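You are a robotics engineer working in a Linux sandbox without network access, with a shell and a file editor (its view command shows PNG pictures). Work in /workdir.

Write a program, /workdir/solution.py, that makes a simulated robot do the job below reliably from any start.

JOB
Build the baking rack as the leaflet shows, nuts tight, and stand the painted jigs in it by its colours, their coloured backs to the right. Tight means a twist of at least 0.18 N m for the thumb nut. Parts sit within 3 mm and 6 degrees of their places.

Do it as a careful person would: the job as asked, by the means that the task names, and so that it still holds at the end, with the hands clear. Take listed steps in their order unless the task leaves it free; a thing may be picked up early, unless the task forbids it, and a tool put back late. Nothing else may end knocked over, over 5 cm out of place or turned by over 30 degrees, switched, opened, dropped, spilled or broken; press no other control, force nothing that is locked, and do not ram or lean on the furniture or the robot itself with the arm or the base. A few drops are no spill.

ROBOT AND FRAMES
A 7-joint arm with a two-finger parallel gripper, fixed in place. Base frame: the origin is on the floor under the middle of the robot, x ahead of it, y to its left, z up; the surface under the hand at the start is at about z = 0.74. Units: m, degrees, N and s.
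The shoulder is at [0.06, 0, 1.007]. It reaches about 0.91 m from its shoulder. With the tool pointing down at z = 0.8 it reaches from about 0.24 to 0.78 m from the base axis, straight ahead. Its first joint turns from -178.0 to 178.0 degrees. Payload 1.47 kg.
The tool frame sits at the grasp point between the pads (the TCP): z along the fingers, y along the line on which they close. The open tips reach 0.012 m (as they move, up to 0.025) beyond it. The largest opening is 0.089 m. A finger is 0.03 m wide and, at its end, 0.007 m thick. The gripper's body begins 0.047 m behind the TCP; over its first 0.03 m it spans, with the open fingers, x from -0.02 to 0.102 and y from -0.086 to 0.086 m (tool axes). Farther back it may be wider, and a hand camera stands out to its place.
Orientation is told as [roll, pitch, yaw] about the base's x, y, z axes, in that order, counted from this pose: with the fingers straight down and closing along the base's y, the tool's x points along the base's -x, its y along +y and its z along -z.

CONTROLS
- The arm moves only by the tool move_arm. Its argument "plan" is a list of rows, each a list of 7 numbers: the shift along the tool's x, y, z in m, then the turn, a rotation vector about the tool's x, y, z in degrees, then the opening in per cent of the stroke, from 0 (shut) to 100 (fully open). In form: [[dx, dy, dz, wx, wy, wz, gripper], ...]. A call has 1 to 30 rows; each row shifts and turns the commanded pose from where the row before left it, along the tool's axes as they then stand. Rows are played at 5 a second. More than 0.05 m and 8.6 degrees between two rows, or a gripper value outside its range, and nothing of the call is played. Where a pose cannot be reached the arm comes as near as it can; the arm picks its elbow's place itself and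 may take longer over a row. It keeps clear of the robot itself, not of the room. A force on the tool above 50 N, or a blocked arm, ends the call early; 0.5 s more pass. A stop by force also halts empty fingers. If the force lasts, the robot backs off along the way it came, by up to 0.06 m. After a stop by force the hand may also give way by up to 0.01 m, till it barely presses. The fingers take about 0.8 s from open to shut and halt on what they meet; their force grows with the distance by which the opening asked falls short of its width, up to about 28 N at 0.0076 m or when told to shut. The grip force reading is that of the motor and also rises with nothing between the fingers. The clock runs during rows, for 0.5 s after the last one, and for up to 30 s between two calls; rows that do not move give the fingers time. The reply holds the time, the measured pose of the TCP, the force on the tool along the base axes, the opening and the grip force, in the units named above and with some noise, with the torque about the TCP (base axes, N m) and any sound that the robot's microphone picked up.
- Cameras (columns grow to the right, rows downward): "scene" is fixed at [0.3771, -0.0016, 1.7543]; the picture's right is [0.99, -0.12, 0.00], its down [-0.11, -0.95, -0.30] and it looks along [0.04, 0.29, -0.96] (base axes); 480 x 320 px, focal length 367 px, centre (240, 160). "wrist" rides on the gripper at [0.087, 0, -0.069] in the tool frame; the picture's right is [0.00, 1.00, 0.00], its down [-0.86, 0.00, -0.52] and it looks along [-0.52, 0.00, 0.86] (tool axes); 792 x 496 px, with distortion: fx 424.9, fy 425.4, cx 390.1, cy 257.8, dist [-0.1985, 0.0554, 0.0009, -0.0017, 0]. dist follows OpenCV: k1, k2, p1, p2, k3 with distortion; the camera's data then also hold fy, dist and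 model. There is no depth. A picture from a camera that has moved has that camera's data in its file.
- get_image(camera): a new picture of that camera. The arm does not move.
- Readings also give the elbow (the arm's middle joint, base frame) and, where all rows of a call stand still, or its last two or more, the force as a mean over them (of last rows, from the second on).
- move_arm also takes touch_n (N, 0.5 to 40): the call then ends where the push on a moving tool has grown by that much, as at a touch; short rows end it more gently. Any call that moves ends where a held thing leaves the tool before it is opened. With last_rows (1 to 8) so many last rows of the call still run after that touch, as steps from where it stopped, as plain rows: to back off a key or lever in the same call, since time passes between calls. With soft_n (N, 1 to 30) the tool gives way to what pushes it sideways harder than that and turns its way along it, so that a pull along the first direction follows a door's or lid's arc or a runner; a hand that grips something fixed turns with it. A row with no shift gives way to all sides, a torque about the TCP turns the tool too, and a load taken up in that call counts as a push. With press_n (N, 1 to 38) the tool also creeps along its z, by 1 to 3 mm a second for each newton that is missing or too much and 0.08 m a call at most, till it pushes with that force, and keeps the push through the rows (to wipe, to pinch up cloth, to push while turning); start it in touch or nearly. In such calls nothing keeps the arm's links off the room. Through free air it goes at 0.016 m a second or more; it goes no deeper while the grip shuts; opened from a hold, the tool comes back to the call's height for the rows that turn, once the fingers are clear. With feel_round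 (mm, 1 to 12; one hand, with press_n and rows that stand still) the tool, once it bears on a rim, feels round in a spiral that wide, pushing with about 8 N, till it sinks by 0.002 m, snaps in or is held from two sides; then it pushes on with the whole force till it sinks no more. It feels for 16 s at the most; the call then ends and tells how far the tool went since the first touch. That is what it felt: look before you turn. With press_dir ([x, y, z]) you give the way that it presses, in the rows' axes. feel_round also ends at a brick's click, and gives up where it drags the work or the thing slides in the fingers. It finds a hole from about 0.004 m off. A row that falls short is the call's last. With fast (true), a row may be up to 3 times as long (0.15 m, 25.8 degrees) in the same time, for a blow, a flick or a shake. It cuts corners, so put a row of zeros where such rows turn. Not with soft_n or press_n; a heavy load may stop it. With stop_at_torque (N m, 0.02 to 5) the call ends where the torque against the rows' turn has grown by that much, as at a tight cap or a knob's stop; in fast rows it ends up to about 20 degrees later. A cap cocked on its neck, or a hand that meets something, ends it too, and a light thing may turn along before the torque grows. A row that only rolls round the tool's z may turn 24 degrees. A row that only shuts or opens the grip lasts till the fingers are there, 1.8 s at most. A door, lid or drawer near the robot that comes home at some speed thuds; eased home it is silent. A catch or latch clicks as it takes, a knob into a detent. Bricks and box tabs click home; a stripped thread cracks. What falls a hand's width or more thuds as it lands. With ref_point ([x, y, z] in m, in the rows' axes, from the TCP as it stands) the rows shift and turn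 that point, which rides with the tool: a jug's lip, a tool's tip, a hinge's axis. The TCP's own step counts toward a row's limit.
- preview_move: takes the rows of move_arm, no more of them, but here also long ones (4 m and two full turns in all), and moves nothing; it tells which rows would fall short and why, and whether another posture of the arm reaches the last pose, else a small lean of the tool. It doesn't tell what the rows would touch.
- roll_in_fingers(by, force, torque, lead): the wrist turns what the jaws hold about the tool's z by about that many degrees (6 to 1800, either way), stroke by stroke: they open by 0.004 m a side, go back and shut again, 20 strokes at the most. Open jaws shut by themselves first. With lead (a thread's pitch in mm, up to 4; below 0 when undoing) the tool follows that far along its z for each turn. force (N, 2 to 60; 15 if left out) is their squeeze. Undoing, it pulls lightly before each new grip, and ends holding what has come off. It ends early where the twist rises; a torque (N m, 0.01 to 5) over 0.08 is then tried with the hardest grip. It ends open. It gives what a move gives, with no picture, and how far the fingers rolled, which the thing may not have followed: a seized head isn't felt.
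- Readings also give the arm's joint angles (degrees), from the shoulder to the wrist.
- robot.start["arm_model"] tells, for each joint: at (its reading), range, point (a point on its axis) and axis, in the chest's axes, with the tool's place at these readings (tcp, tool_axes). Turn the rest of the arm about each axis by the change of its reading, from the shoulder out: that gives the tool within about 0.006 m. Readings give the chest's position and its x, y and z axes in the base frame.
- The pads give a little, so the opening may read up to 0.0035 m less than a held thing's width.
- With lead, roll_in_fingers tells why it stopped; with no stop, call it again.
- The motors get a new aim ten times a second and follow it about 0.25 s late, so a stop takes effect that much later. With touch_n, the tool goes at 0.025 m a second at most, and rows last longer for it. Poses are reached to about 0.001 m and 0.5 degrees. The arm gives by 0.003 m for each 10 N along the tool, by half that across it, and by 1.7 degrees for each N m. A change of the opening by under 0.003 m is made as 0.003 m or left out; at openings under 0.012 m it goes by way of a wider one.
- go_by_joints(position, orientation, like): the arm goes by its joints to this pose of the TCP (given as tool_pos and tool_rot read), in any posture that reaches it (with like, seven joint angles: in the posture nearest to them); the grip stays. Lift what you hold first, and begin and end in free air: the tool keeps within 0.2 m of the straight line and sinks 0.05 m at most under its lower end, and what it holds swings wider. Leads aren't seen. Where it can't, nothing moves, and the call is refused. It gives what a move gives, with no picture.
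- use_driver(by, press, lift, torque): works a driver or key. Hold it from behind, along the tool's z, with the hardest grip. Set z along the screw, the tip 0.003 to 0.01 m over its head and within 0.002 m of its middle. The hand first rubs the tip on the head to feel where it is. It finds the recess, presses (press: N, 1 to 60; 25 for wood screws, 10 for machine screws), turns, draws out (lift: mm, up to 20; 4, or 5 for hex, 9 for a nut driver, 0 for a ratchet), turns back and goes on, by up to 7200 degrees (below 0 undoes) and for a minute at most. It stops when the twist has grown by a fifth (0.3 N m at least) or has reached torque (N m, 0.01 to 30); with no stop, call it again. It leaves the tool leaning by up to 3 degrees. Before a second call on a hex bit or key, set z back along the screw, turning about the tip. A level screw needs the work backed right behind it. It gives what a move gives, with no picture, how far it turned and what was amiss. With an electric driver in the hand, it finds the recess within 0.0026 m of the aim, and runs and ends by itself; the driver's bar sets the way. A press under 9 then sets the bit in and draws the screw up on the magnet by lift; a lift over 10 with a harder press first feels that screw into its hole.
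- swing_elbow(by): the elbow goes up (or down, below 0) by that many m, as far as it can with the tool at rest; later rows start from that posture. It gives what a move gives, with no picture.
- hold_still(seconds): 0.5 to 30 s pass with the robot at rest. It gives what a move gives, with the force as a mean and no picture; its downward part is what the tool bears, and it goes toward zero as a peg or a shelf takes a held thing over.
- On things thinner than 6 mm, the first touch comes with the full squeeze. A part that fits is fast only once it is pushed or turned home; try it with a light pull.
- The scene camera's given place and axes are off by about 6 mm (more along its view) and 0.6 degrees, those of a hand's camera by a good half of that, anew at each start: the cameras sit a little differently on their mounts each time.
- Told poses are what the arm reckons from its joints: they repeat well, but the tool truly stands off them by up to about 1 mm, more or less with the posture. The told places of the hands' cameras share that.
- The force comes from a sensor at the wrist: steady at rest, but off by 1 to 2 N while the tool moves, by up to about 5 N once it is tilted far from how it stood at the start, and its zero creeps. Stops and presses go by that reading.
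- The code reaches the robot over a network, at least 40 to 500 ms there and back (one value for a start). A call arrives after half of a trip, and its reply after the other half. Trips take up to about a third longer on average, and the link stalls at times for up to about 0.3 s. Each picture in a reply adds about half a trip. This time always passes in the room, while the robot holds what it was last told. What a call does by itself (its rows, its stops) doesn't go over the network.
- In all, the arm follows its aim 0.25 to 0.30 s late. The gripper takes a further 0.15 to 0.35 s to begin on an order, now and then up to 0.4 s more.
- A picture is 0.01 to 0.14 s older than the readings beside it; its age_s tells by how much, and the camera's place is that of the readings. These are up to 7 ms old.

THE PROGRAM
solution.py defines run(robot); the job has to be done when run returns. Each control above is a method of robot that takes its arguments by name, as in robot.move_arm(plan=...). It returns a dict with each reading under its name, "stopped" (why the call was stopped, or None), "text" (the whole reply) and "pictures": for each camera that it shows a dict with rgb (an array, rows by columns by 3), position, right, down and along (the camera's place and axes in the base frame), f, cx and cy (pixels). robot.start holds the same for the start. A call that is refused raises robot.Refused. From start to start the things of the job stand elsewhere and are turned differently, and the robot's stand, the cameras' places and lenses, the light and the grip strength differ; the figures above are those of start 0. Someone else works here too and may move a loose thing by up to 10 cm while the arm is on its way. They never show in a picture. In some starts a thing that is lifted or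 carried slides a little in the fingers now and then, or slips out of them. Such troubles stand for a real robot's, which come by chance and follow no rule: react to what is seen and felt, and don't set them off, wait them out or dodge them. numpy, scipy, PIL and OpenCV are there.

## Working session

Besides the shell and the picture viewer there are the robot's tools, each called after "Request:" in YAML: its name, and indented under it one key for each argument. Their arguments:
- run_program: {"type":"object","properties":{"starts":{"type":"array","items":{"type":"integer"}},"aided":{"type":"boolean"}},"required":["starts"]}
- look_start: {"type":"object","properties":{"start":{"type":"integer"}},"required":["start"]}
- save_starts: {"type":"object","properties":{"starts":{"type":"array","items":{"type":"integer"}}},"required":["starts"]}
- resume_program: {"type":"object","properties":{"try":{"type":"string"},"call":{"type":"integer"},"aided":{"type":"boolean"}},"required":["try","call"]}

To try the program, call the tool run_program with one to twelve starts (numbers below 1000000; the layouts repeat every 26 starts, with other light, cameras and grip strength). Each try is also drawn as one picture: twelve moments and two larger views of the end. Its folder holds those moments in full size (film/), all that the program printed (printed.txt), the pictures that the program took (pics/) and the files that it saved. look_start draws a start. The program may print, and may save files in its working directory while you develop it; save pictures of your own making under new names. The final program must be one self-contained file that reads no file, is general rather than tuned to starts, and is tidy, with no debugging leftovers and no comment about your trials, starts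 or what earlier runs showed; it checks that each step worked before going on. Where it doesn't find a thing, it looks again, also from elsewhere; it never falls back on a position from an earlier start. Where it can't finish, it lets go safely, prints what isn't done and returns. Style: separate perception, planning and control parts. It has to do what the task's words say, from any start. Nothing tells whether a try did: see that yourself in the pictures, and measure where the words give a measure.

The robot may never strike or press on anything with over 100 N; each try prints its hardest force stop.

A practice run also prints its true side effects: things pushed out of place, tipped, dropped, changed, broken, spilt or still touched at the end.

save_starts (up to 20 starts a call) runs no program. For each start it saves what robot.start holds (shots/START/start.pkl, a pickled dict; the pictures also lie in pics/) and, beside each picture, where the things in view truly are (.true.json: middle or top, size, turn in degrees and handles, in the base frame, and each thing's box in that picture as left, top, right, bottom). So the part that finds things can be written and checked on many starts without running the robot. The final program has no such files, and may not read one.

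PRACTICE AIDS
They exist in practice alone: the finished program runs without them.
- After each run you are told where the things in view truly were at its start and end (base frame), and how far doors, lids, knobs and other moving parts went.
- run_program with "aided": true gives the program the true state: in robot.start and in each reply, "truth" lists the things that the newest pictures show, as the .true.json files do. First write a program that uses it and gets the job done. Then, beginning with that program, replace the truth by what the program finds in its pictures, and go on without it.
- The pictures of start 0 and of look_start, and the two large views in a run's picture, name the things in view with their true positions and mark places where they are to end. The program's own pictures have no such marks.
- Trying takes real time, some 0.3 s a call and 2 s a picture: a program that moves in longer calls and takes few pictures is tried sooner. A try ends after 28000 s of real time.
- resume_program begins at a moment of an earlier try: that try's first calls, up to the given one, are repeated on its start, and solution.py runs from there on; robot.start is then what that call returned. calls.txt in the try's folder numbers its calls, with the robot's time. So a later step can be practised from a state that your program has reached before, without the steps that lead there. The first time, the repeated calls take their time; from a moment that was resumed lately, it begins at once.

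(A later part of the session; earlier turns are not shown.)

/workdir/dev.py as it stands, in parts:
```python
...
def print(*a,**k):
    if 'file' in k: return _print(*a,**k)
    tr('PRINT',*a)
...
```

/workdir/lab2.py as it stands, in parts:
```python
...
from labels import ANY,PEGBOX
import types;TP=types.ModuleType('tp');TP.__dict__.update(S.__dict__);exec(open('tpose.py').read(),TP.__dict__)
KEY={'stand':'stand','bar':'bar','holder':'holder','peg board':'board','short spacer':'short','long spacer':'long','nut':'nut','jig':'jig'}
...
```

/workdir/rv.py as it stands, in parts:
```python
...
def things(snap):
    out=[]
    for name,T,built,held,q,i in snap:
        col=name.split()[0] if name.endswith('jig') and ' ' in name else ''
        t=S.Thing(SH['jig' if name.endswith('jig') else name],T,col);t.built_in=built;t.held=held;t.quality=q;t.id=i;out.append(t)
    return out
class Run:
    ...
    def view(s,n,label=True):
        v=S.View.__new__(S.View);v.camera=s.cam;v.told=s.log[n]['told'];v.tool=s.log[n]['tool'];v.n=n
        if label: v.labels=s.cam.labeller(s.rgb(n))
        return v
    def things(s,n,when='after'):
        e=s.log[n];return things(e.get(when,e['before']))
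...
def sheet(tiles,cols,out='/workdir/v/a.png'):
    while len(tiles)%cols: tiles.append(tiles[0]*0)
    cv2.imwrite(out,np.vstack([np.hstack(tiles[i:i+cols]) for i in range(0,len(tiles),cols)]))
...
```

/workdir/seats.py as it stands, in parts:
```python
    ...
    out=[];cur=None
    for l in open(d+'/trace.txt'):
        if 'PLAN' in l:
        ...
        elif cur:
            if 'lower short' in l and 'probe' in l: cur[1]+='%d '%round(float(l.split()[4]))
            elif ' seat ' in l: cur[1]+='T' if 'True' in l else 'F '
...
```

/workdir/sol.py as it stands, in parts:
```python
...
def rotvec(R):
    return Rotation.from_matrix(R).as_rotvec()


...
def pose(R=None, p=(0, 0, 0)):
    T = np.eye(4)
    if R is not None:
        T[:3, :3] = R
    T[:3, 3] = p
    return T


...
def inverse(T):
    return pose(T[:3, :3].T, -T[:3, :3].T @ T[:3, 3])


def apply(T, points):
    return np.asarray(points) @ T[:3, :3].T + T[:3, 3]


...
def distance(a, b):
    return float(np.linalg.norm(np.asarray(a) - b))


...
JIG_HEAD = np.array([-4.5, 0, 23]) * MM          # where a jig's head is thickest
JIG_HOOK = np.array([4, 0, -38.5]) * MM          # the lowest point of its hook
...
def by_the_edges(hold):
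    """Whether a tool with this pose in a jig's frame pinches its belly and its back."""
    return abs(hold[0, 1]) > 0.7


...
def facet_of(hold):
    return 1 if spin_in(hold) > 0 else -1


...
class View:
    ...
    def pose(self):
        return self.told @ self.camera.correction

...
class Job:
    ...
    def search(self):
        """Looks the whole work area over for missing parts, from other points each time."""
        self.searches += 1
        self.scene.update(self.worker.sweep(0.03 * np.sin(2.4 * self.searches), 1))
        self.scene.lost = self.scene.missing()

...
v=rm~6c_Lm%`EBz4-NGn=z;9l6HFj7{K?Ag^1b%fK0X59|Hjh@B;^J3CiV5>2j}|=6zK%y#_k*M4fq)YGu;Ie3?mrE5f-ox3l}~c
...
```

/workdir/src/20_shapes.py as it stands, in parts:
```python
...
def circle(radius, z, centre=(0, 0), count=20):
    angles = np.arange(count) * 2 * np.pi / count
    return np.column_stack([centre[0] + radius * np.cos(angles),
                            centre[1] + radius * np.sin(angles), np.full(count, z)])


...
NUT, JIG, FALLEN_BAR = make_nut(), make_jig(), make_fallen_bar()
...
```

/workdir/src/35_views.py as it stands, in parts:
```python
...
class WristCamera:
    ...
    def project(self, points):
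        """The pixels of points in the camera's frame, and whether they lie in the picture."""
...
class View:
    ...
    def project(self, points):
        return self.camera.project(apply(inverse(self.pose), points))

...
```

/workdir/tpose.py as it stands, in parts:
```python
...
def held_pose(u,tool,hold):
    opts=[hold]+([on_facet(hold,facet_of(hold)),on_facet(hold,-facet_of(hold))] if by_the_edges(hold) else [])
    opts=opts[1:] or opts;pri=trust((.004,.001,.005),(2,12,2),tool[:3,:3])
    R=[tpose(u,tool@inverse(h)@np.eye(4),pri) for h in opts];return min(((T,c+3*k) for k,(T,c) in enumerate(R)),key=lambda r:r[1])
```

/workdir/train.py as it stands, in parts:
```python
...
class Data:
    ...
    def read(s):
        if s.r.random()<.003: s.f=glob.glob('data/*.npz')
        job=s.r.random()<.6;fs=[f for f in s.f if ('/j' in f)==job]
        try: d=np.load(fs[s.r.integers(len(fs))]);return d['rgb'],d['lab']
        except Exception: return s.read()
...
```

```bash
cd /workdir; cat > hookerr.py <<'E'
"hookerr.py RUN..: error of the believed hook (true - believed, in the jig's x,y,z) at each seat attempt"
import sys,re,numpy as np,rv
from sol import *
exec(open('tpose.py').read())
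for r in sys.argv[1:]:
    R=rv.Run(r);n=None;pl='';sh=''
    for l in open(R.d+'/trace.txt'):
        if 'PLAN' in l:
            m=re.search(r' jig@.* up(\S+) .* ([FHST]\d+>\d+)/.*\(\(.(\w)\w+., (-?1)\), (-?\d+)\) pad(\[.*\])',l);pl=m and f"{m[2]}{m[3]} up{m[1]} s{m[4]} l{m[5]} {m[6].replace(' ','')}";first=True
        elif m:=re.search(r'hold (\d+) .* q(\S+)',l): n,q=int(m[1]),m[2];sh=''
        elif 'lower short' in l and 'probe' in l: sh+='%d '%round(float(l.split()[4]))
        elif ' seat ' in l and pl and first:
            first=False;e=R.log[n];t=[t for t in R.things(n) if t.held][0]
            U=[u for u in e['truth'] or [] if 'jig' in u['name'] and distance(u['centre'],t.pose[:3,3])<.015]
            if not U: print(r,n,pl,'no truth');continue
            T,c=held_pose(U[0],e['tool'],inverse(t.pose)@e['tool']);d=apply(inverse(t.pose)@T,JIG_HOOK)-JIG_HOOK
            if sh or 'False' in l or abs(d[0])>.003 or abs(d[1])>.002: print(r,n,pl,'q'+q,'hook',(d*1e3).round(1),'c%.0f'%c,sh,l.split()[3])
E
python hookerr.py 22_104 22_105 22_108 22_114 22_117 22_120 22_121
```

```text
22_104 29 T12>10e up-0.07 s-1 l105 [-10.5,4.3] q0.59 hook [-0.3 -2.9 -0.8] c2  True
22_104 108 F2>3f up0.99 s-1 l0 [0.0,12.0] no truth
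22_104 120 H62>29e up-0.02 s1 l-30 [-10.5,4.3] q0.29 hook [-2.4 -4.1 -0.1] c5 11 11 11  False
22_104 132 F1>3f up0.99 s-1 l0 [0.0,12.0] q0.08 hook [-0.9  1.8 -0.7] c4 10 12  True
22_104 138 H62>29e up0.00 s1 l-30 [-10.5,4.3] q0.37 hook [-2.3 -5.2 -0.4] c5 11 11 11  False
22_104 249 F1>3f up0.99 s-1 l0 [0.0,12.0] q0.13 hook [-1.   2.1 -0.5] c5  True
22_104 285 F1>3f up0.99 s-1 l0 [0.0,12.0] q0.18 hook [-0.2  1.6 -0.5] c3 8 11  True
22_104 295 H28>59e up0.04 s1 l60 [11.6,3.3] q0.18 hook [0.2 1.  1.1] c2 10  True
22_105 138 H45>44e up0.00 s1 l-45 [-11.6,3.3] q0.18 hook [-0.4 -3.1  0.3] c4 7 7 9  False
22_105 150 F6>3f up0.99 s1 l0 [0.0,12.0] q-0.18 hook [ 2.3 -0.6 -0.4] c1 10 4 10  False
22_105 204 H26>59e up0.06 s1 l60 [10.5,4.3] q-0.02 hook [ 1.   0.9 -0.3] c2 10 10 10  False
22_108 108 F3>5e up0.99 s1 l0 [0.0,12.0] no truth
22_108 123 S15>74e up0.02 s-1 l75 [10.5,4.3] no truth
22_108 129 F1>3f up0.99 s-1 l0 [0.0,12.0] no truth
22_108 135 H61>29e up-0.01 s1 l-30 [-10.5,4.3] q0.37 hook [-3.  -4.9  0.2] c7 11 11 11  False
22_108 150 H61>29e up-0.01 s1 l-30 [-10.5,4.3] q0.27 hook [-2.5 -3.8  0.8] c7 10 8 10  False
22_108 165 H61>29e up-0.00 s1 l-30 [-10.5,4.3] q0.37 hook [-2.9 -5.4  0.4] c6 11 11 10  False
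22_108 183 F3>3f up0.99 s-1 l0 [0.0,12.0] q0.22 hook [-3.4  1.6 -0.5] c3  True
22_108 193 H41>44e up0.04 s-1 l-45 [-11.6,3.3] q-0.08 hook [-0.  -7.1  1.1] c19 10 10 10  False
22_108 211 F1>3f up0.99 s-1 l0 [0.0,12.0] q0.18 hook [-1.   2.   0.2] c5  True
22_108 217 F2>3f up0.99 s-1 l0 [0.0,12.0] q0.12 hook [-1.5  1.2 -0.3] c2 9 11  True
22_108 223 F3>5e up0.99 s1 l0 [0.0,12.0] q0.08 hook [-2.5  2.5 -0.6] c43 12 12 11  False
22_108 257 S31>59e up-0.00 s1 l-60 [-11.6,3.3] q0.33 hook [ -2.9 -14.5   1.7] c3  True
22_108 270 F1>3f up0.99 s-1 l0 [0.0,12.0] q0.05 hook [-0.1  0.5 -0.5] c0 10  True
22_108 276 T15>10e up0.01 s1 l-105 [10.5,4.3] q0.06 hook [-0.1  2.1 -0.8] c0  True
22_108 300 T1>5e up-0.00 s1 l-90 [0.0,4.0] q0.50 hook [ -3.  -13.4   3.8] c4  True
22_114 21 H3>74e up0.12 s-1 l75 [8.0,3.5] q-0.00 hook [-1.3  6.1 -1.4] c5 12 12 11  False
22_114 47 T1>5e up0.01 s-1 l-90 [-8.0,3.5] q0.29 hook [0.4 6.9 1.1] c2  True
22_114 144 F6>3f up0.99 s-1 l0 [0.0,12.0] q0.14 hook [0.4 0.9 0.9] c1 11 10  True
22_114 162 F1>3f up0.99 s-1 l0 [0.0,12.0] no truth
22_114 168 H29>59e up0.02 s-1 l60 [8.0,3.5] q0.12 hook [-0.2  2.  -0.7] c1  True
22_114 174 F1>3f up0.99 s-1 l0 [0.0,12.0] q0.09 hook [ 0.3  0.6 -0.1] c1 10 12  True
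22_114 307 H18>74e up-0.02 s-1 l75 [10.5,4.3] q0.01 hook [ 0.7  0.5 -0.6] c1 9  True
22_114 316 F3>3f up0.99 s-1 l0 [0.0,12.0] q0.11 hook [-0.4 -0.9  1.1] c12 6 7 6  False
22_114 340 T2>5e up0.04 s-1 l-90 [-9.0,5.5] q-0.12 hook [ 1.7 -2.7  1. ] c3  True
22_114 346 H29>59e up0.03 s1 l60 [11.6,3.3] q0.16 hook [-2.1 -2.9 -1.5] c2  True
22_114 355 F2>5e up0.99 s1 l0 [0.0,12.0] q-0.06 hook [-1.7  1.  -0. ] c30 12 12 10  False
22_114 384 H39>78f up-0.51 s1 l75 [11.6,3.3] q-0.17 hook [ 7.6  2.4 -0.1] c12 10 10 10  False
22_114 399 F14>74e up0.02 s1 l75 [10.5,4.3] q0.13 hook [-1.8  0.3 -1.7] c3 2  True
22_117 21 T4>5e up-0.09 s1 l-90 [-9.0,5.5] q0.00 hook [ 1.1  2.4 -0.8] c1  True
22_117 200 H61>29e up-0.01 s1 l-30 [-10.5,4.3] q0.01 hook [ 4.1 -5.  -2. ] c12 7 7 8  False
22_117 254 T2>5e up-0.03 s1 l-90 [8.0,3.5] q0.36 hook [-1.1 -2.2 -1. ] c1  True
22_120 127 F12>74e up0.05 s1 l75 [8.0,3.5] no truth
22_120 139 F1>3f up0.99 s-1 l0 [0.0,12.0] q0.10 hook [ 2.   0.5 -0.1] c1 1  True
22_120 145 H34>59e up-0.03 s-1 l60 [11.6,3.3] q0.19 hook [ 0.5 -2.4  0.1] c0  True
22_120 151 F2>3f up1.00 s-1 l0 [0.0,12.0] q0.17 hook [ 3.4  0.4 -0.2] c1  True
22_120 188 F1>3f up0.99 s-1 l0 [0.0,12.0] q0.05 hook [-0.   1.2 -0.3] c2 4 11 1  True
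22_120 194 F2>3f up1.00 s-1 l0 [0.0,12.0] q0.15 hook [2.3 1.  0.8] c1 5 8 4  False
22_120 221 F1>3f up0.99 s-1 l0 [0.0,12.0] q0.12 hook [ 1.1  1.2 -0.2] c2 1 10  True
22_121 91 F1>3f up0.99 s-1 l0 [0.0,12.0] no truth
22_121 145 F1>3f up0.99 s-1 l0 [0.0,12.0] q0.07 hook [ 0.5  1.2 -0.7] c2 9 11  True
22_121 176 F1>3f up0.99 s-1 l0 [0.0,12.0] q0.06 hook [ 0.4  0.4 -1.1] c0 9  True
```

```bash
cd /workdir; cat > hv2.py <<'E'
"hv2.py RUN:n ... enlarged in-hand crops, believed wire ends marked"
import sys,rv,cv2,numpy as np,sol as S
tiles=[];C={}
for a in sys.argv[1:]:
    r,n=a.split(':');n=int(n);R=C.setdefault(r,None) or rv.Run(r);C[r]=R;v=R.view(n,False);e=R.log[n]
    T=e['tool']@S.inverse(e['hold']);px=v.project(S.apply(T,S.JIG.wire))[0];c=np.round(v.project(S.apply(T,(0,0,-.008)))[0]).astype(int)
    x0,y0=np.clip(c[0]-85,0,792-170),np.clip(c[1]-100,0,496-200)
    im=cv2.resize(np.uint8(255*(R.rgb(n)[y0:y0+200,x0:x0+170,::-1]/255.)**.7),None,fx=2,fy=2,interpolation=cv2.INTER_CUBIC)
    for p in px[::3]: cv2.circle(im,tuple(np.round((p-(x0,y0)+.5)*2).astype(int).tolist()),1,(0,0,255),-1)
    cv2.putText(im,a[3:],(3,16),0,.5,(255,255,0),1);tiles.append(im)
rv.sheet(tiles,4)
E
python hv2.py 22_104:132 22_104:138 22_108:211 22_105:204 22_114:316 22_120:194 22_105:150 22_108:193 22_117:200 22_114:21 22_121:145 22_105:138
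```

```text
(no output)
```

View /workdir/v/a.png

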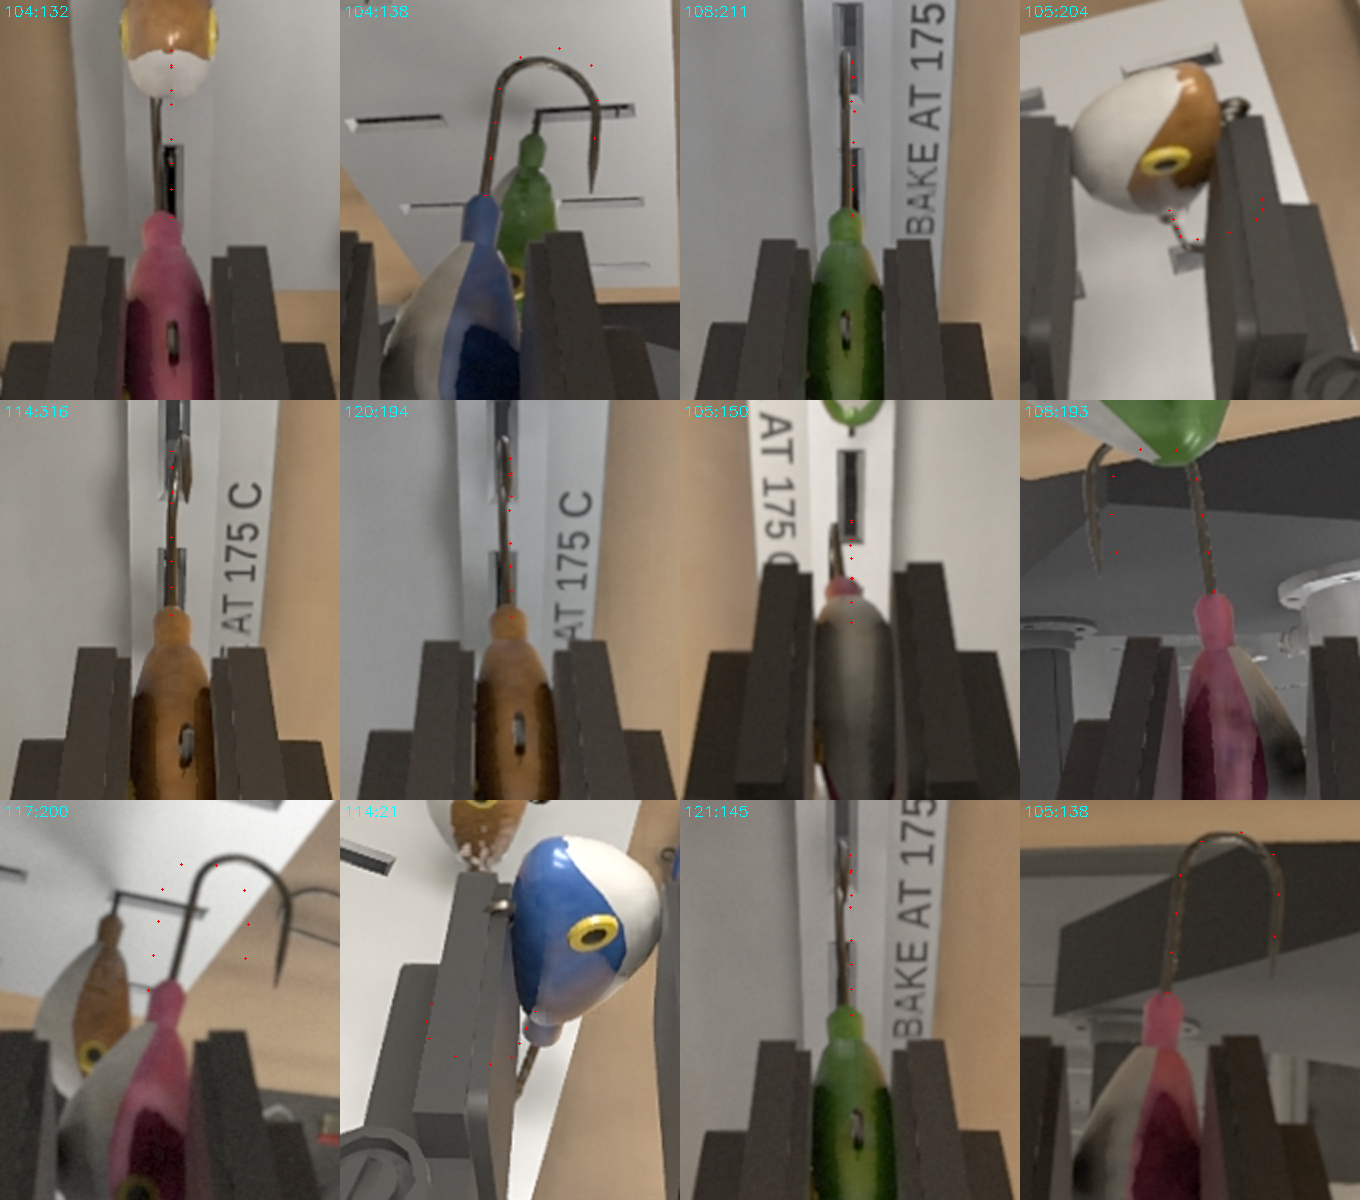

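```bash
cd /workdir; cat > hookerr2.py <<'E'
"hookerr2.py RUN..: error of the planned hold at the first looks after each grip"
import sys,re,numpy as np,rv,pickle
from sol import *
exec(open('tpose.py').read())
rows=[]
for r in sys.argv[1:]:
    try: R=rv.Run(r)
    except Exception: continue
    pl=None
    for l in open(R.d+'/trace.txt'):
        if 'PLAN' in l:
            m=re.search(r' jig@.* up(\S+) .* ([FHST])(\d+)>(\d+)/.*\(\(.(\w)\w+., (-?1)\), (-?\d+)\) pad(\[.*\])',l);pl=m and dict(r=r,up=float(m[1]),to=m[2],pt=int(m[3]),k=m[5],s=int(m[6]),lean=int(m[7]),pad=eval(m[8]),E=[],ns=[]);h0=None
            if pl: rows.append(pl)
        elif pl and (m:=re.search(r'grip w(\S+)',l)): pl['w']=float(m[1])
        elif pl and ' seat ' in l: pl['ok']='True' in l;pl=None
        elif pl and (m:=re.search(r'hold (\d+) ',l)) and int(m[1])<len(R.log):
            n=int(m[1]);e=R.log[n];h0=e['hold'] if h0 is None else h0;B=e['tool']@inverse(h0)
            U=[u for u in e['truth'] or [] if 'jig' in u['name'] and distance(u['centre'],B[:3,3])<.02]
            if not U: continue
            T,c=held_pose(U[0],e['tool'],h0);D=inverse(B)@T;pl['facet']=facet_of(h0) if by_the_edges(h0) else 0;pl['h0']=h0
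            pl['E'].append((apply(D,JIG_HOOK)-JIG_HOOK,apply(D,JIG_HEAD)-JIG_HEAD,np.degrees(rotvec(D[:3,:3])),c));pl['ns'].append(n)
rows=[p for p in rows if p['E']];pickle.dump(rows,open('hookerr.pkl','wb'))
f=lambda v,s:' '.join('%5.1f'%x for x in v*s)
for p in sorted(rows,key=lambda p:(p['k'],p['up']>.9,p['lean']*p['s']*(p['facet'] or 1))):
    if p['k']=='e':
        s=p['facet'];print(p['r'],p['ns'][0],'up%.1f'%p['up'],'pt%d'%p['pt'],'L%d'%(p['lean']*p['s']*s),p['pad'],'w',p.get('w'),*['| hk'+f(a*1e3,np.array([1,s,1]))+' hd'+f(b*1e3,np.array([1,s,1]))+' r'+f(r,np.array([s,1,s]))+' c%.0f'%c for a,b,r,c in p['E'][:1]],*['| hk'+f(a*1e3,np.array([1,s,1])) for a,b,r,c in p['E'][1:2]])
E
python hookerr2.py 22_104 22_105 22_108 22_114 22_117 22_120 22_121 22_122
```

```text
22_104 28 up-0.1 pt12 L-105 [-10.5, 4.3] w 20.7 | hk  0.1   4.6   2.7 hd  0.3   0.1   2.6 r  4.3   0.2  -0.6 c1 | hk  1.1   4.9   1.0
22_108 275 up0.0 pt15 L-105 [10.5, 4.3] w 20.8 | hk  0.3   2.4   0.1 hd  0.5   0.3   0.1 r  2.1   0.2  -0.3 c1 | hk -0.1   2.1  -0.8
22_122 62 up0.0 pt17 L-105 [11.6, 3.3] w 20.8 | hk  1.0   1.9  -1.2 hd  0.7   0.2  -1.2 r  1.6  -0.3  -0.3 c2 | hk  1.8   2.4  -1.0
22_105 157 up0.1 pt4 L-90 [0.0, 4.0] w 20.7 | hk  0.5  -0.5   1.8 hd  0.8  -1.5   1.8 r  0.9   0.2  -0.1 c0 | hk  0.3   0.1   2.3
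22_108 297 up-0.0 pt1 L-90 [0.0, 4.0] w 20.8 | hk -0.6   2.7   0.1 hd  0.1   0.8   0.1 r  1.8   0.6  -0.3 c0 | hk -1.4   1.1   1.2
22_114 46 up0.0 pt1 L-90 [-8.0, 3.5] w 21.3 | hk  0.6   1.5   1.5 hd  0.8   1.2   1.5 r  0.3   0.2  -0.0 c1 | hk  0.9   1.3   0.6
22_114 179 up0.1 pt3 L-90 [10.5, 4.3] w 20.8 | hk -0.1   0.6  -1.1 hd  0.5   0.4  -1.0 r  0.2   0.6  -0.0 c0 | hk -0.0   1.1  -1.4
22_114 339 up0.0 pt2 L-90 [-9.0, 5.5] w 20.8 | hk  0.6   2.6   2.4 hd  0.6   1.3   2.4 r  1.2  -0.0  -0.2 c1 | hk  1.7   2.7   1.0
22_117 20 up-0.1 pt4 L-90 [-9.0, 5.5] w 20.7 | hk  1.5   2.3  -1.2 hd  1.3  -1.1  -1.3 r  3.2  -0.1  -0.4 c3 | hk  1.1   2.4  -0.8
22_117 38 up-0.0 pt2 L-90 [-9.0, 5.5] w 20.7 | hk  0.9   0.1  -0.3 hd  1.3  -0.9  -0.3 r  0.9   0.3  -0.1 c1 | hk  0.4  -1.4  -0.8
22_117 56 up-0.0 pt2 L-90 [-9.0, 5.5] w 20.7 | hk -2.3  -2.1  -2.0 hd  0.2  -1.3  -1.7 r -0.8   2.3   0.1 c3 | hk -1.1  -1.8  -1.6
22_117 253 up-0.0 pt2 L-90 [8.0, 3.5] w 21.2 | hk -0.4  -2.5  -1.4 hd  0.6  -1.2  -1.3 r -1.2   1.0   0.2 c1 | hk -1.0  -2.3  -1.3
22_120 32 up-0.0 pt1 L-90 [11.6, 3.3] w 20.6 | hk -2.0   1.2  -0.2 hd -0.2  -0.1  -0.0 r  1.2   1.7  -0.2 c1 | hk -1.5   1.0  -0.9
22_121 24 up0.0 pt1 L-90 [0.0, 4.0] w 20.8 | hk  0.2   1.1  -0.9 hd  1.4  -1.0  -0.8 r  2.0   1.1  -0.3 c1 | hk -0.4   0.3  -0.1
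22_122 28 up-0.0 pt3 L-90 [-8.0, 3.5] w 20.8 | hk -1.4  -0.6  -1.6 hd  0.1   0.1  -1.4 r -0.7   1.4   0.0 c1 | hk -1.0  -1.2   0.0
22_105 179 up-0.0 pt16 L-75 [11.6, 3.3] w 20.7 | hk -1.0  -0.2   0.2 hd  0.5  -0.6   0.4 r  0.4   1.5  -0.1 c1 | hk -1.3  -0.5   0.7
22_114 20 up0.1 pt3 L-75 [8.0, 3.5] w 21.3 | hk -5.6  10.4  -1.0 hd -0.5   1.5  -1.1 r  5.6   2.7  26.9 c6 | hk -1.3   6.1  -1.4
22_114 155 up0.0 pt14 L-75 [10.5, 4.3] w 20.8 | hk -0.6   2.4  -1.4 hd -0.3   1.4  -1.4 r  0.9   0.3  -0.1 c0 | hk -0.9   1.5  -1.3
22_114 306 up-0.0 pt18 L-75 [10.5, 4.3] w 20.8 | hk -0.2  -0.4  -0.2 hd  0.1   0.1  -0.1 r -0.5   0.4   0.1 c0 | hk  0.7   0.5  -0.6
22_114 398 up0.0 pt14 L-75 [10.5, 4.3] w 21.3 | hk -2.3  -0.2  -0.8 hd  0.0  -1.4  -0.5 r  1.2   2.2  -0.2 c2 | hk -1.8  -0.3  -1.7
22_120 163 up-0.0 pt16 L-75 [10.5, 4.3] w 20.6 | hk -1.1  -0.3   0.2 hd  0.3  -0.5   0.4 r  0.2   1.3  -0.0 c1 | hk -1.1  -0.2   0.0
22_120 207 up0.0 pt15 L-75 [10.5, 4.3] w 20.6 | hk  1.4   1.0   1.4 hd  1.4  -0.2   1.4 r  1.1   0.1  -0.2 c2 | hk  0.4   0.1   1.2
22_104 266 up-0.0 pt31 L-60 [11.6, 3.3] w 20.7 | hk -2.2   0.7  -1.6 hd -0.6  -0.6  -1.4 r  1.2   1.5  -0.2 c2 | hk -0.6  -0.1  -1.3
22_104 278 up0.0 pt31 L-60 [11.6, 3.3] w 20.7 | hk  1.1   0.8  -2.8 hd  1.6  -0.7  -2.7 r  1.4   0.4  -0.2 c4 | hk -0.2  -1.1  -2.1
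22_104 294 up0.0 pt28 L-60 [11.6, 3.3] w 20.7 | hk  0.5   1.9   1.8 hd  0.9  -0.1   1.9 r  1.9   0.4  -0.3 c1 | hk  0.2  -1.0   1.1
22_105 113 up0.0 pt30 L-60 [11.6, 3.3] w 20.7 | hk -0.4   0.0   1.5 hd  1.2  -1.7   1.6 r  1.7   1.5  -0.3 c1 | hk -0.9  -1.1   0.2
22_105 163 up-0.0 pt31 L-60 [11.6, 3.3] w 20.7 | hk  0.7  -0.1   0.4 hd  0.9  -1.2   0.4 r  1.0   0.2  -0.2 c0 | hk -0.5  -0.5  -0.4
22_105 203 up0.1 pt26 L-60 [10.5, 4.3] w 20.7 | hk -0.2   2.0  -0.1 hd  1.1  -1.6  -0.1 r  3.4   1.2  -0.5 c0 | hk  1.0  -0.9  -0.3
22_105 218 up0.0 pt29 L-60 [11.6, 3.3] w 20.7 | hk  0.4  -0.5   0.0 hd  1.2  -1.4   0.1 r  0.8   0.7  -0.1 c1 | hk  0.6  -1.9  -0.1
22_108 244 up0.0 pt30 L-60 [10.5, 4.3] w 20.8 | hk  0.3   1.8   0.9 hd  0.9  -0.4   1.0 r  2.1   0.6  -0.3 c1 | hk  1.4   0.2   0.8
22_108 256 up-0.0 pt31 L-60 [-11.6, 3.3] w 20.8 | hk  0.3   1.4   2.1 hd  0.8   0.1   2.1 r  1.2   0.4  -0.2 c0 | hk -0.6   0.9   0.3
22_108 263 up-0.0 pt32 L-60 [10.5, 4.3] w 20.8 | hk  0.1   1.2  -1.6 hd  1.2   1.3  -1.4 r -0.1   1.0  -0.0 c2 | hk  1.0  -0.4  -0.4
22_108 281 up0.0 pt31 L-60 [11.6, 3.3] w 20.8 | hk -0.8   1.2  -1.3 hd  0.3   0.4  -1.2 r  0.7   1.0  -0.1 c0 | hk  0.3  -0.8  -0.6
22_108 306 up-0.1 pt33 L-60 [10.5, 4.3] w 20.8 | hk -0.0  -0.7  -1.4 hd  0.8   0.5  -1.3 r -1.1   0.8   0.1 c1 | hk  1.1  -0.5  -0.8
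22_114 167 up0.0 pt29 L-60 [8.0, 3.5] w 20.8 | hk -0.8   2.6   0.4 hd  1.1  -0.2   0.6 r  2.6   1.7  -0.4 c1 | hk -0.2   2.0  -0.7
22_114 185 up0.0 pt30 L-60 [10.5, 4.3] w 20.8 | hk -1.5   2.3  -1.3 hd  0.1   0.7  -1.1 r  1.5   1.5  -0.3 c1
22_114 345 up0.0 pt29 L-60 [11.6, 3.3] w 20.8 | hk -0.7   2.8  -0.9 hd  0.3   1.2  -0.8 r  1.5   0.9  -0.2 c1 | hk -2.1   2.9  -1.5
22_117 181 up-0.0 pt31 L-60 [11.6, 3.3] w 21.2 | hk -1.0  -2.4   1.0 hd  0.4  -2.7   1.2 r  0.3   1.3  -0.1 c2 | hk -2.3  -2.0   1.2
22_117 214 up0.0 pt30 L-60 [11.6, 3.3] w 21.2 | hk -2.1   0.2  -1.2 hd -0.2  -1.6  -1.0 r  1.7   1.7  -0.3 c2 | hk -1.0  -0.8  -0.8
22_117 259 up0.0 pt30 L-60 [11.6, 3.3] w 21.2 | hk -2.3  -1.6  -0.2 hd  0.1  -1.7   0.1 r  0.1   2.3  -0.1 c3 | hk -2.3  -1.2  -0.4
22_120 132 up0.1 pt27 L-60 [11.6, 3.3] w 20.6 | hk  0.0  -0.1   2.4 hd  0.7  -0.3   2.5 r  0.2   0.6   0.0 c0 | hk  0.1   0.3   1.5
22_120 144 up-0.0 pt34 L-60 [11.6, 3.3] w 20.6 | hk -0.3  -3.5  -0.1 hd  1.1  -0.2   0.0 r -3.1   1.4   0.4 c1 | hk  0.5  -2.4   0.1
22_121 108 up0.0 pt31 L-60 [11.6, 3.3] w 20.8 | hk  0.3   0.1   1.5 hd  1.3  -1.4   1.6 r  1.5   1.0  -0.2 c1 | hk -0.5  -0.8   1.3
22_121 126 up0.0 pt31 L-60 [11.6, 3.3] w 21.2 | hk -1.1  -1.1   0.3 hd  0.6  -2.5   0.5 r  1.3   1.5  -0.2 c1 | hk -0.8  -1.2  -0.1
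22_121 169 up-0.0 pt30 L-60 [11.6, 3.3] w 20.8 | hk -0.8  -1.1  -1.5 hd  0.4  -1.4  -1.4 r  0.3   1.1  -0.1 c0 | hk -0.8  -1.0  -0.6
22_121 181 up-0.0 pt32 L-60 [11.6, 3.3] w 20.8 | hk -0.8  -3.1   0.1 hd  0.2  -1.6   0.3 r -1.5   0.9   0.2 c1 | hk  0.5  -1.8   0.2
22_105 137 up0.0 pt45 L-45 [-11.6, 3.3] w 20.7 | hk -1.4   1.4  -0.2 hd -0.1  -0.4  -0.0 r  1.7   1.3  -0.3 c0 | hk -0.4   1.4  -0.0
22_108 192 up0.0 pt41 L-45 [-11.6, 3.3] w 20.8 | hk -3.3   6.1   0.8 hd -0.0   2.1   1.0 r  3.9   3.1  -0.6 c2 | hk -0.0   7.1   1.1
22_114 53 up-0.0 pt45 L-45 [-11.6, 3.3] w 20.8 | hk -2.2   0.9   1.9 hd -0.2   0.7   2.1 r  0.2   1.9  -0.1 c2 | hk -0.6   2.9   1.4
22_117 235 up0.0 pt46 L-45 [-11.6, 3.3] w 20.7 | hk  1.2  -0.7   0.2 hd  1.3  -1.7   0.2 r  0.9   0.1  -0.1 c1 | hk  1.0   0.4  -0.8
22_120 234 up-0.1 pt49 L-45 [-10.5, 4.3] w 20.6 | hk  0.2  -2.1  -0.8 hd  0.1  -0.3  -0.9 r -1.8  -0.1   0.3 c0 | hk  0.2  -1.2  -0.1
22_104 119 up-0.0 pt62 L-30 [-10.5, 4.3] w 20.7 | hk -0.8  -0.0  -1.0 hd  0.6   0.3  -0.8 r -0.3   1.3  -0.0 c1 | hk -2.0   0.2  -1.3
22_104 137 up0.0 pt62 L-30 [-10.5, 4.3] w 20.7 | hk -0.2   0.3  -1.0 hd  0.7   0.1  -0.9 r  0.2   0.9  -0.1 c1 | hk -1.5   0.2  -0.7
22_108 134 up-0.0 pt61 L-30 [-10.5, 4.3] w 20.8 | hk -1.4  -1.2   0.5 hd -0.3  -1.1   0.6 r -0.1   1.0   0.0 c2 | hk -2.4   0.4   0.2
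22_108 149 up-0.0 pt61 L-30 [-10.5, 4.3] w 20.8 | hk -2.2   1.1   1.3 hd  0.0   0.6   1.5 r  0.4   2.1  -0.1 c2 | hk -2.4   2.6   0.5
22_108 164 up-0.0 pt61 L-30 [-10.5, 4.3] w 20.8 | hk -2.2   0.0   1.6 hd -0.2  -0.2   1.8 r  0.2   1.8  -0.1 c3 | hk -2.1   0.8   1.0
22_117 199 up-0.0 pt61 L-30 [-10.5, 4.3] w 20.5 | hk  4.6   0.5  -2.7 hd -0.2  -0.7  -3.6 r  1.1  -4.5  -0.1 c11 | hk  4.1  -5.0  -2.0
22_108 222 up1.0 pt3 L0 [0.0, 12.0] w 20.8 | hk -2.1   0.7  -0.5 hd -1.9   4.0  -0.5 r -4.8   0.5  12.3 c38 | hk -2.5   2.5  -0.6
22_114 354 up1.0 pt2 L0 [0.0, 12.0] w 20.8 | hk -1.6  -1.3  -0.3 hd -0.9   1.2  -0.2 r -3.8   0.9  10.8 c30 | hk -1.7   1.0  -0.0
```

```bash
cd /workdir; cat src/00_head.py; cp -r src src_022; grep -n "search_pose\|seats()" *.py | grep -v "^sol" | cut -c1-160; for r in 105 108 121 117 120; do grep -E "SURVEY|END" runs/022_start$r/trace.txt | cut -c1-12 | tr '\n' ' '; done; cp sol.py sol_022.py; (time python replay.py 22_107 22_118 22_122 -q) 2>&1 | tail -8
```

```text
"""Builds the baking rack and stands the painted jigs in it.

Perception: a small network labels the pixels of the wrist camera's pictures, and models of the
parts are fitted to the labelled regions.
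Planning: grasps, places and routes are enumerated and tried against the arm's reach and the things
that were seen.
Control: guarded moves pick each part up, seat it and check the result.

Lengths are in metres unless they are marked as millimetres; angles are in degrees. A pose is a
4 x 4 matrix.
"""

import base64
import functools
import itertools
from dataclasses import dataclass, field, replace

import cv2
import numpy as np
from scipy.sparse import csr_matrix
from scipy.sparse.csgraph import dijkstra
from scipy.spatial.transform import Rotation

oracle.py:41:        fits=[fit(V,part.shape,start,blocks=B)]+([search_pose(V,part.shape,part.centre,B,sc.seats())] if len(V)>1 else [])
  59  31 SUR 2423 221 END   64  26 SUR 3139 306 END   51  32 SUR 1972 164 END   53  27 SUR 2822 266 END   58  27 SUR 2323 227 END 22_107 {'n': 1400, 'lost': 118, 'bad': 1, 'e': 1.06, 'removed': 1, 'ghost': 0} cpu 112
22_118 {'n': 2279, 'lost': 2, 'bad': 12, 'e': 1.22, 'removed': 1, 'ghost': 0} cpu 283
22_122 {'n': 896, 'lost': 11, 'bad': 2, 'e': 1.24, 'removed': 3, 'ghost': 0} cpu 382

real	4m3.641s
user	6m15.584s
sys	0m6.784s
```

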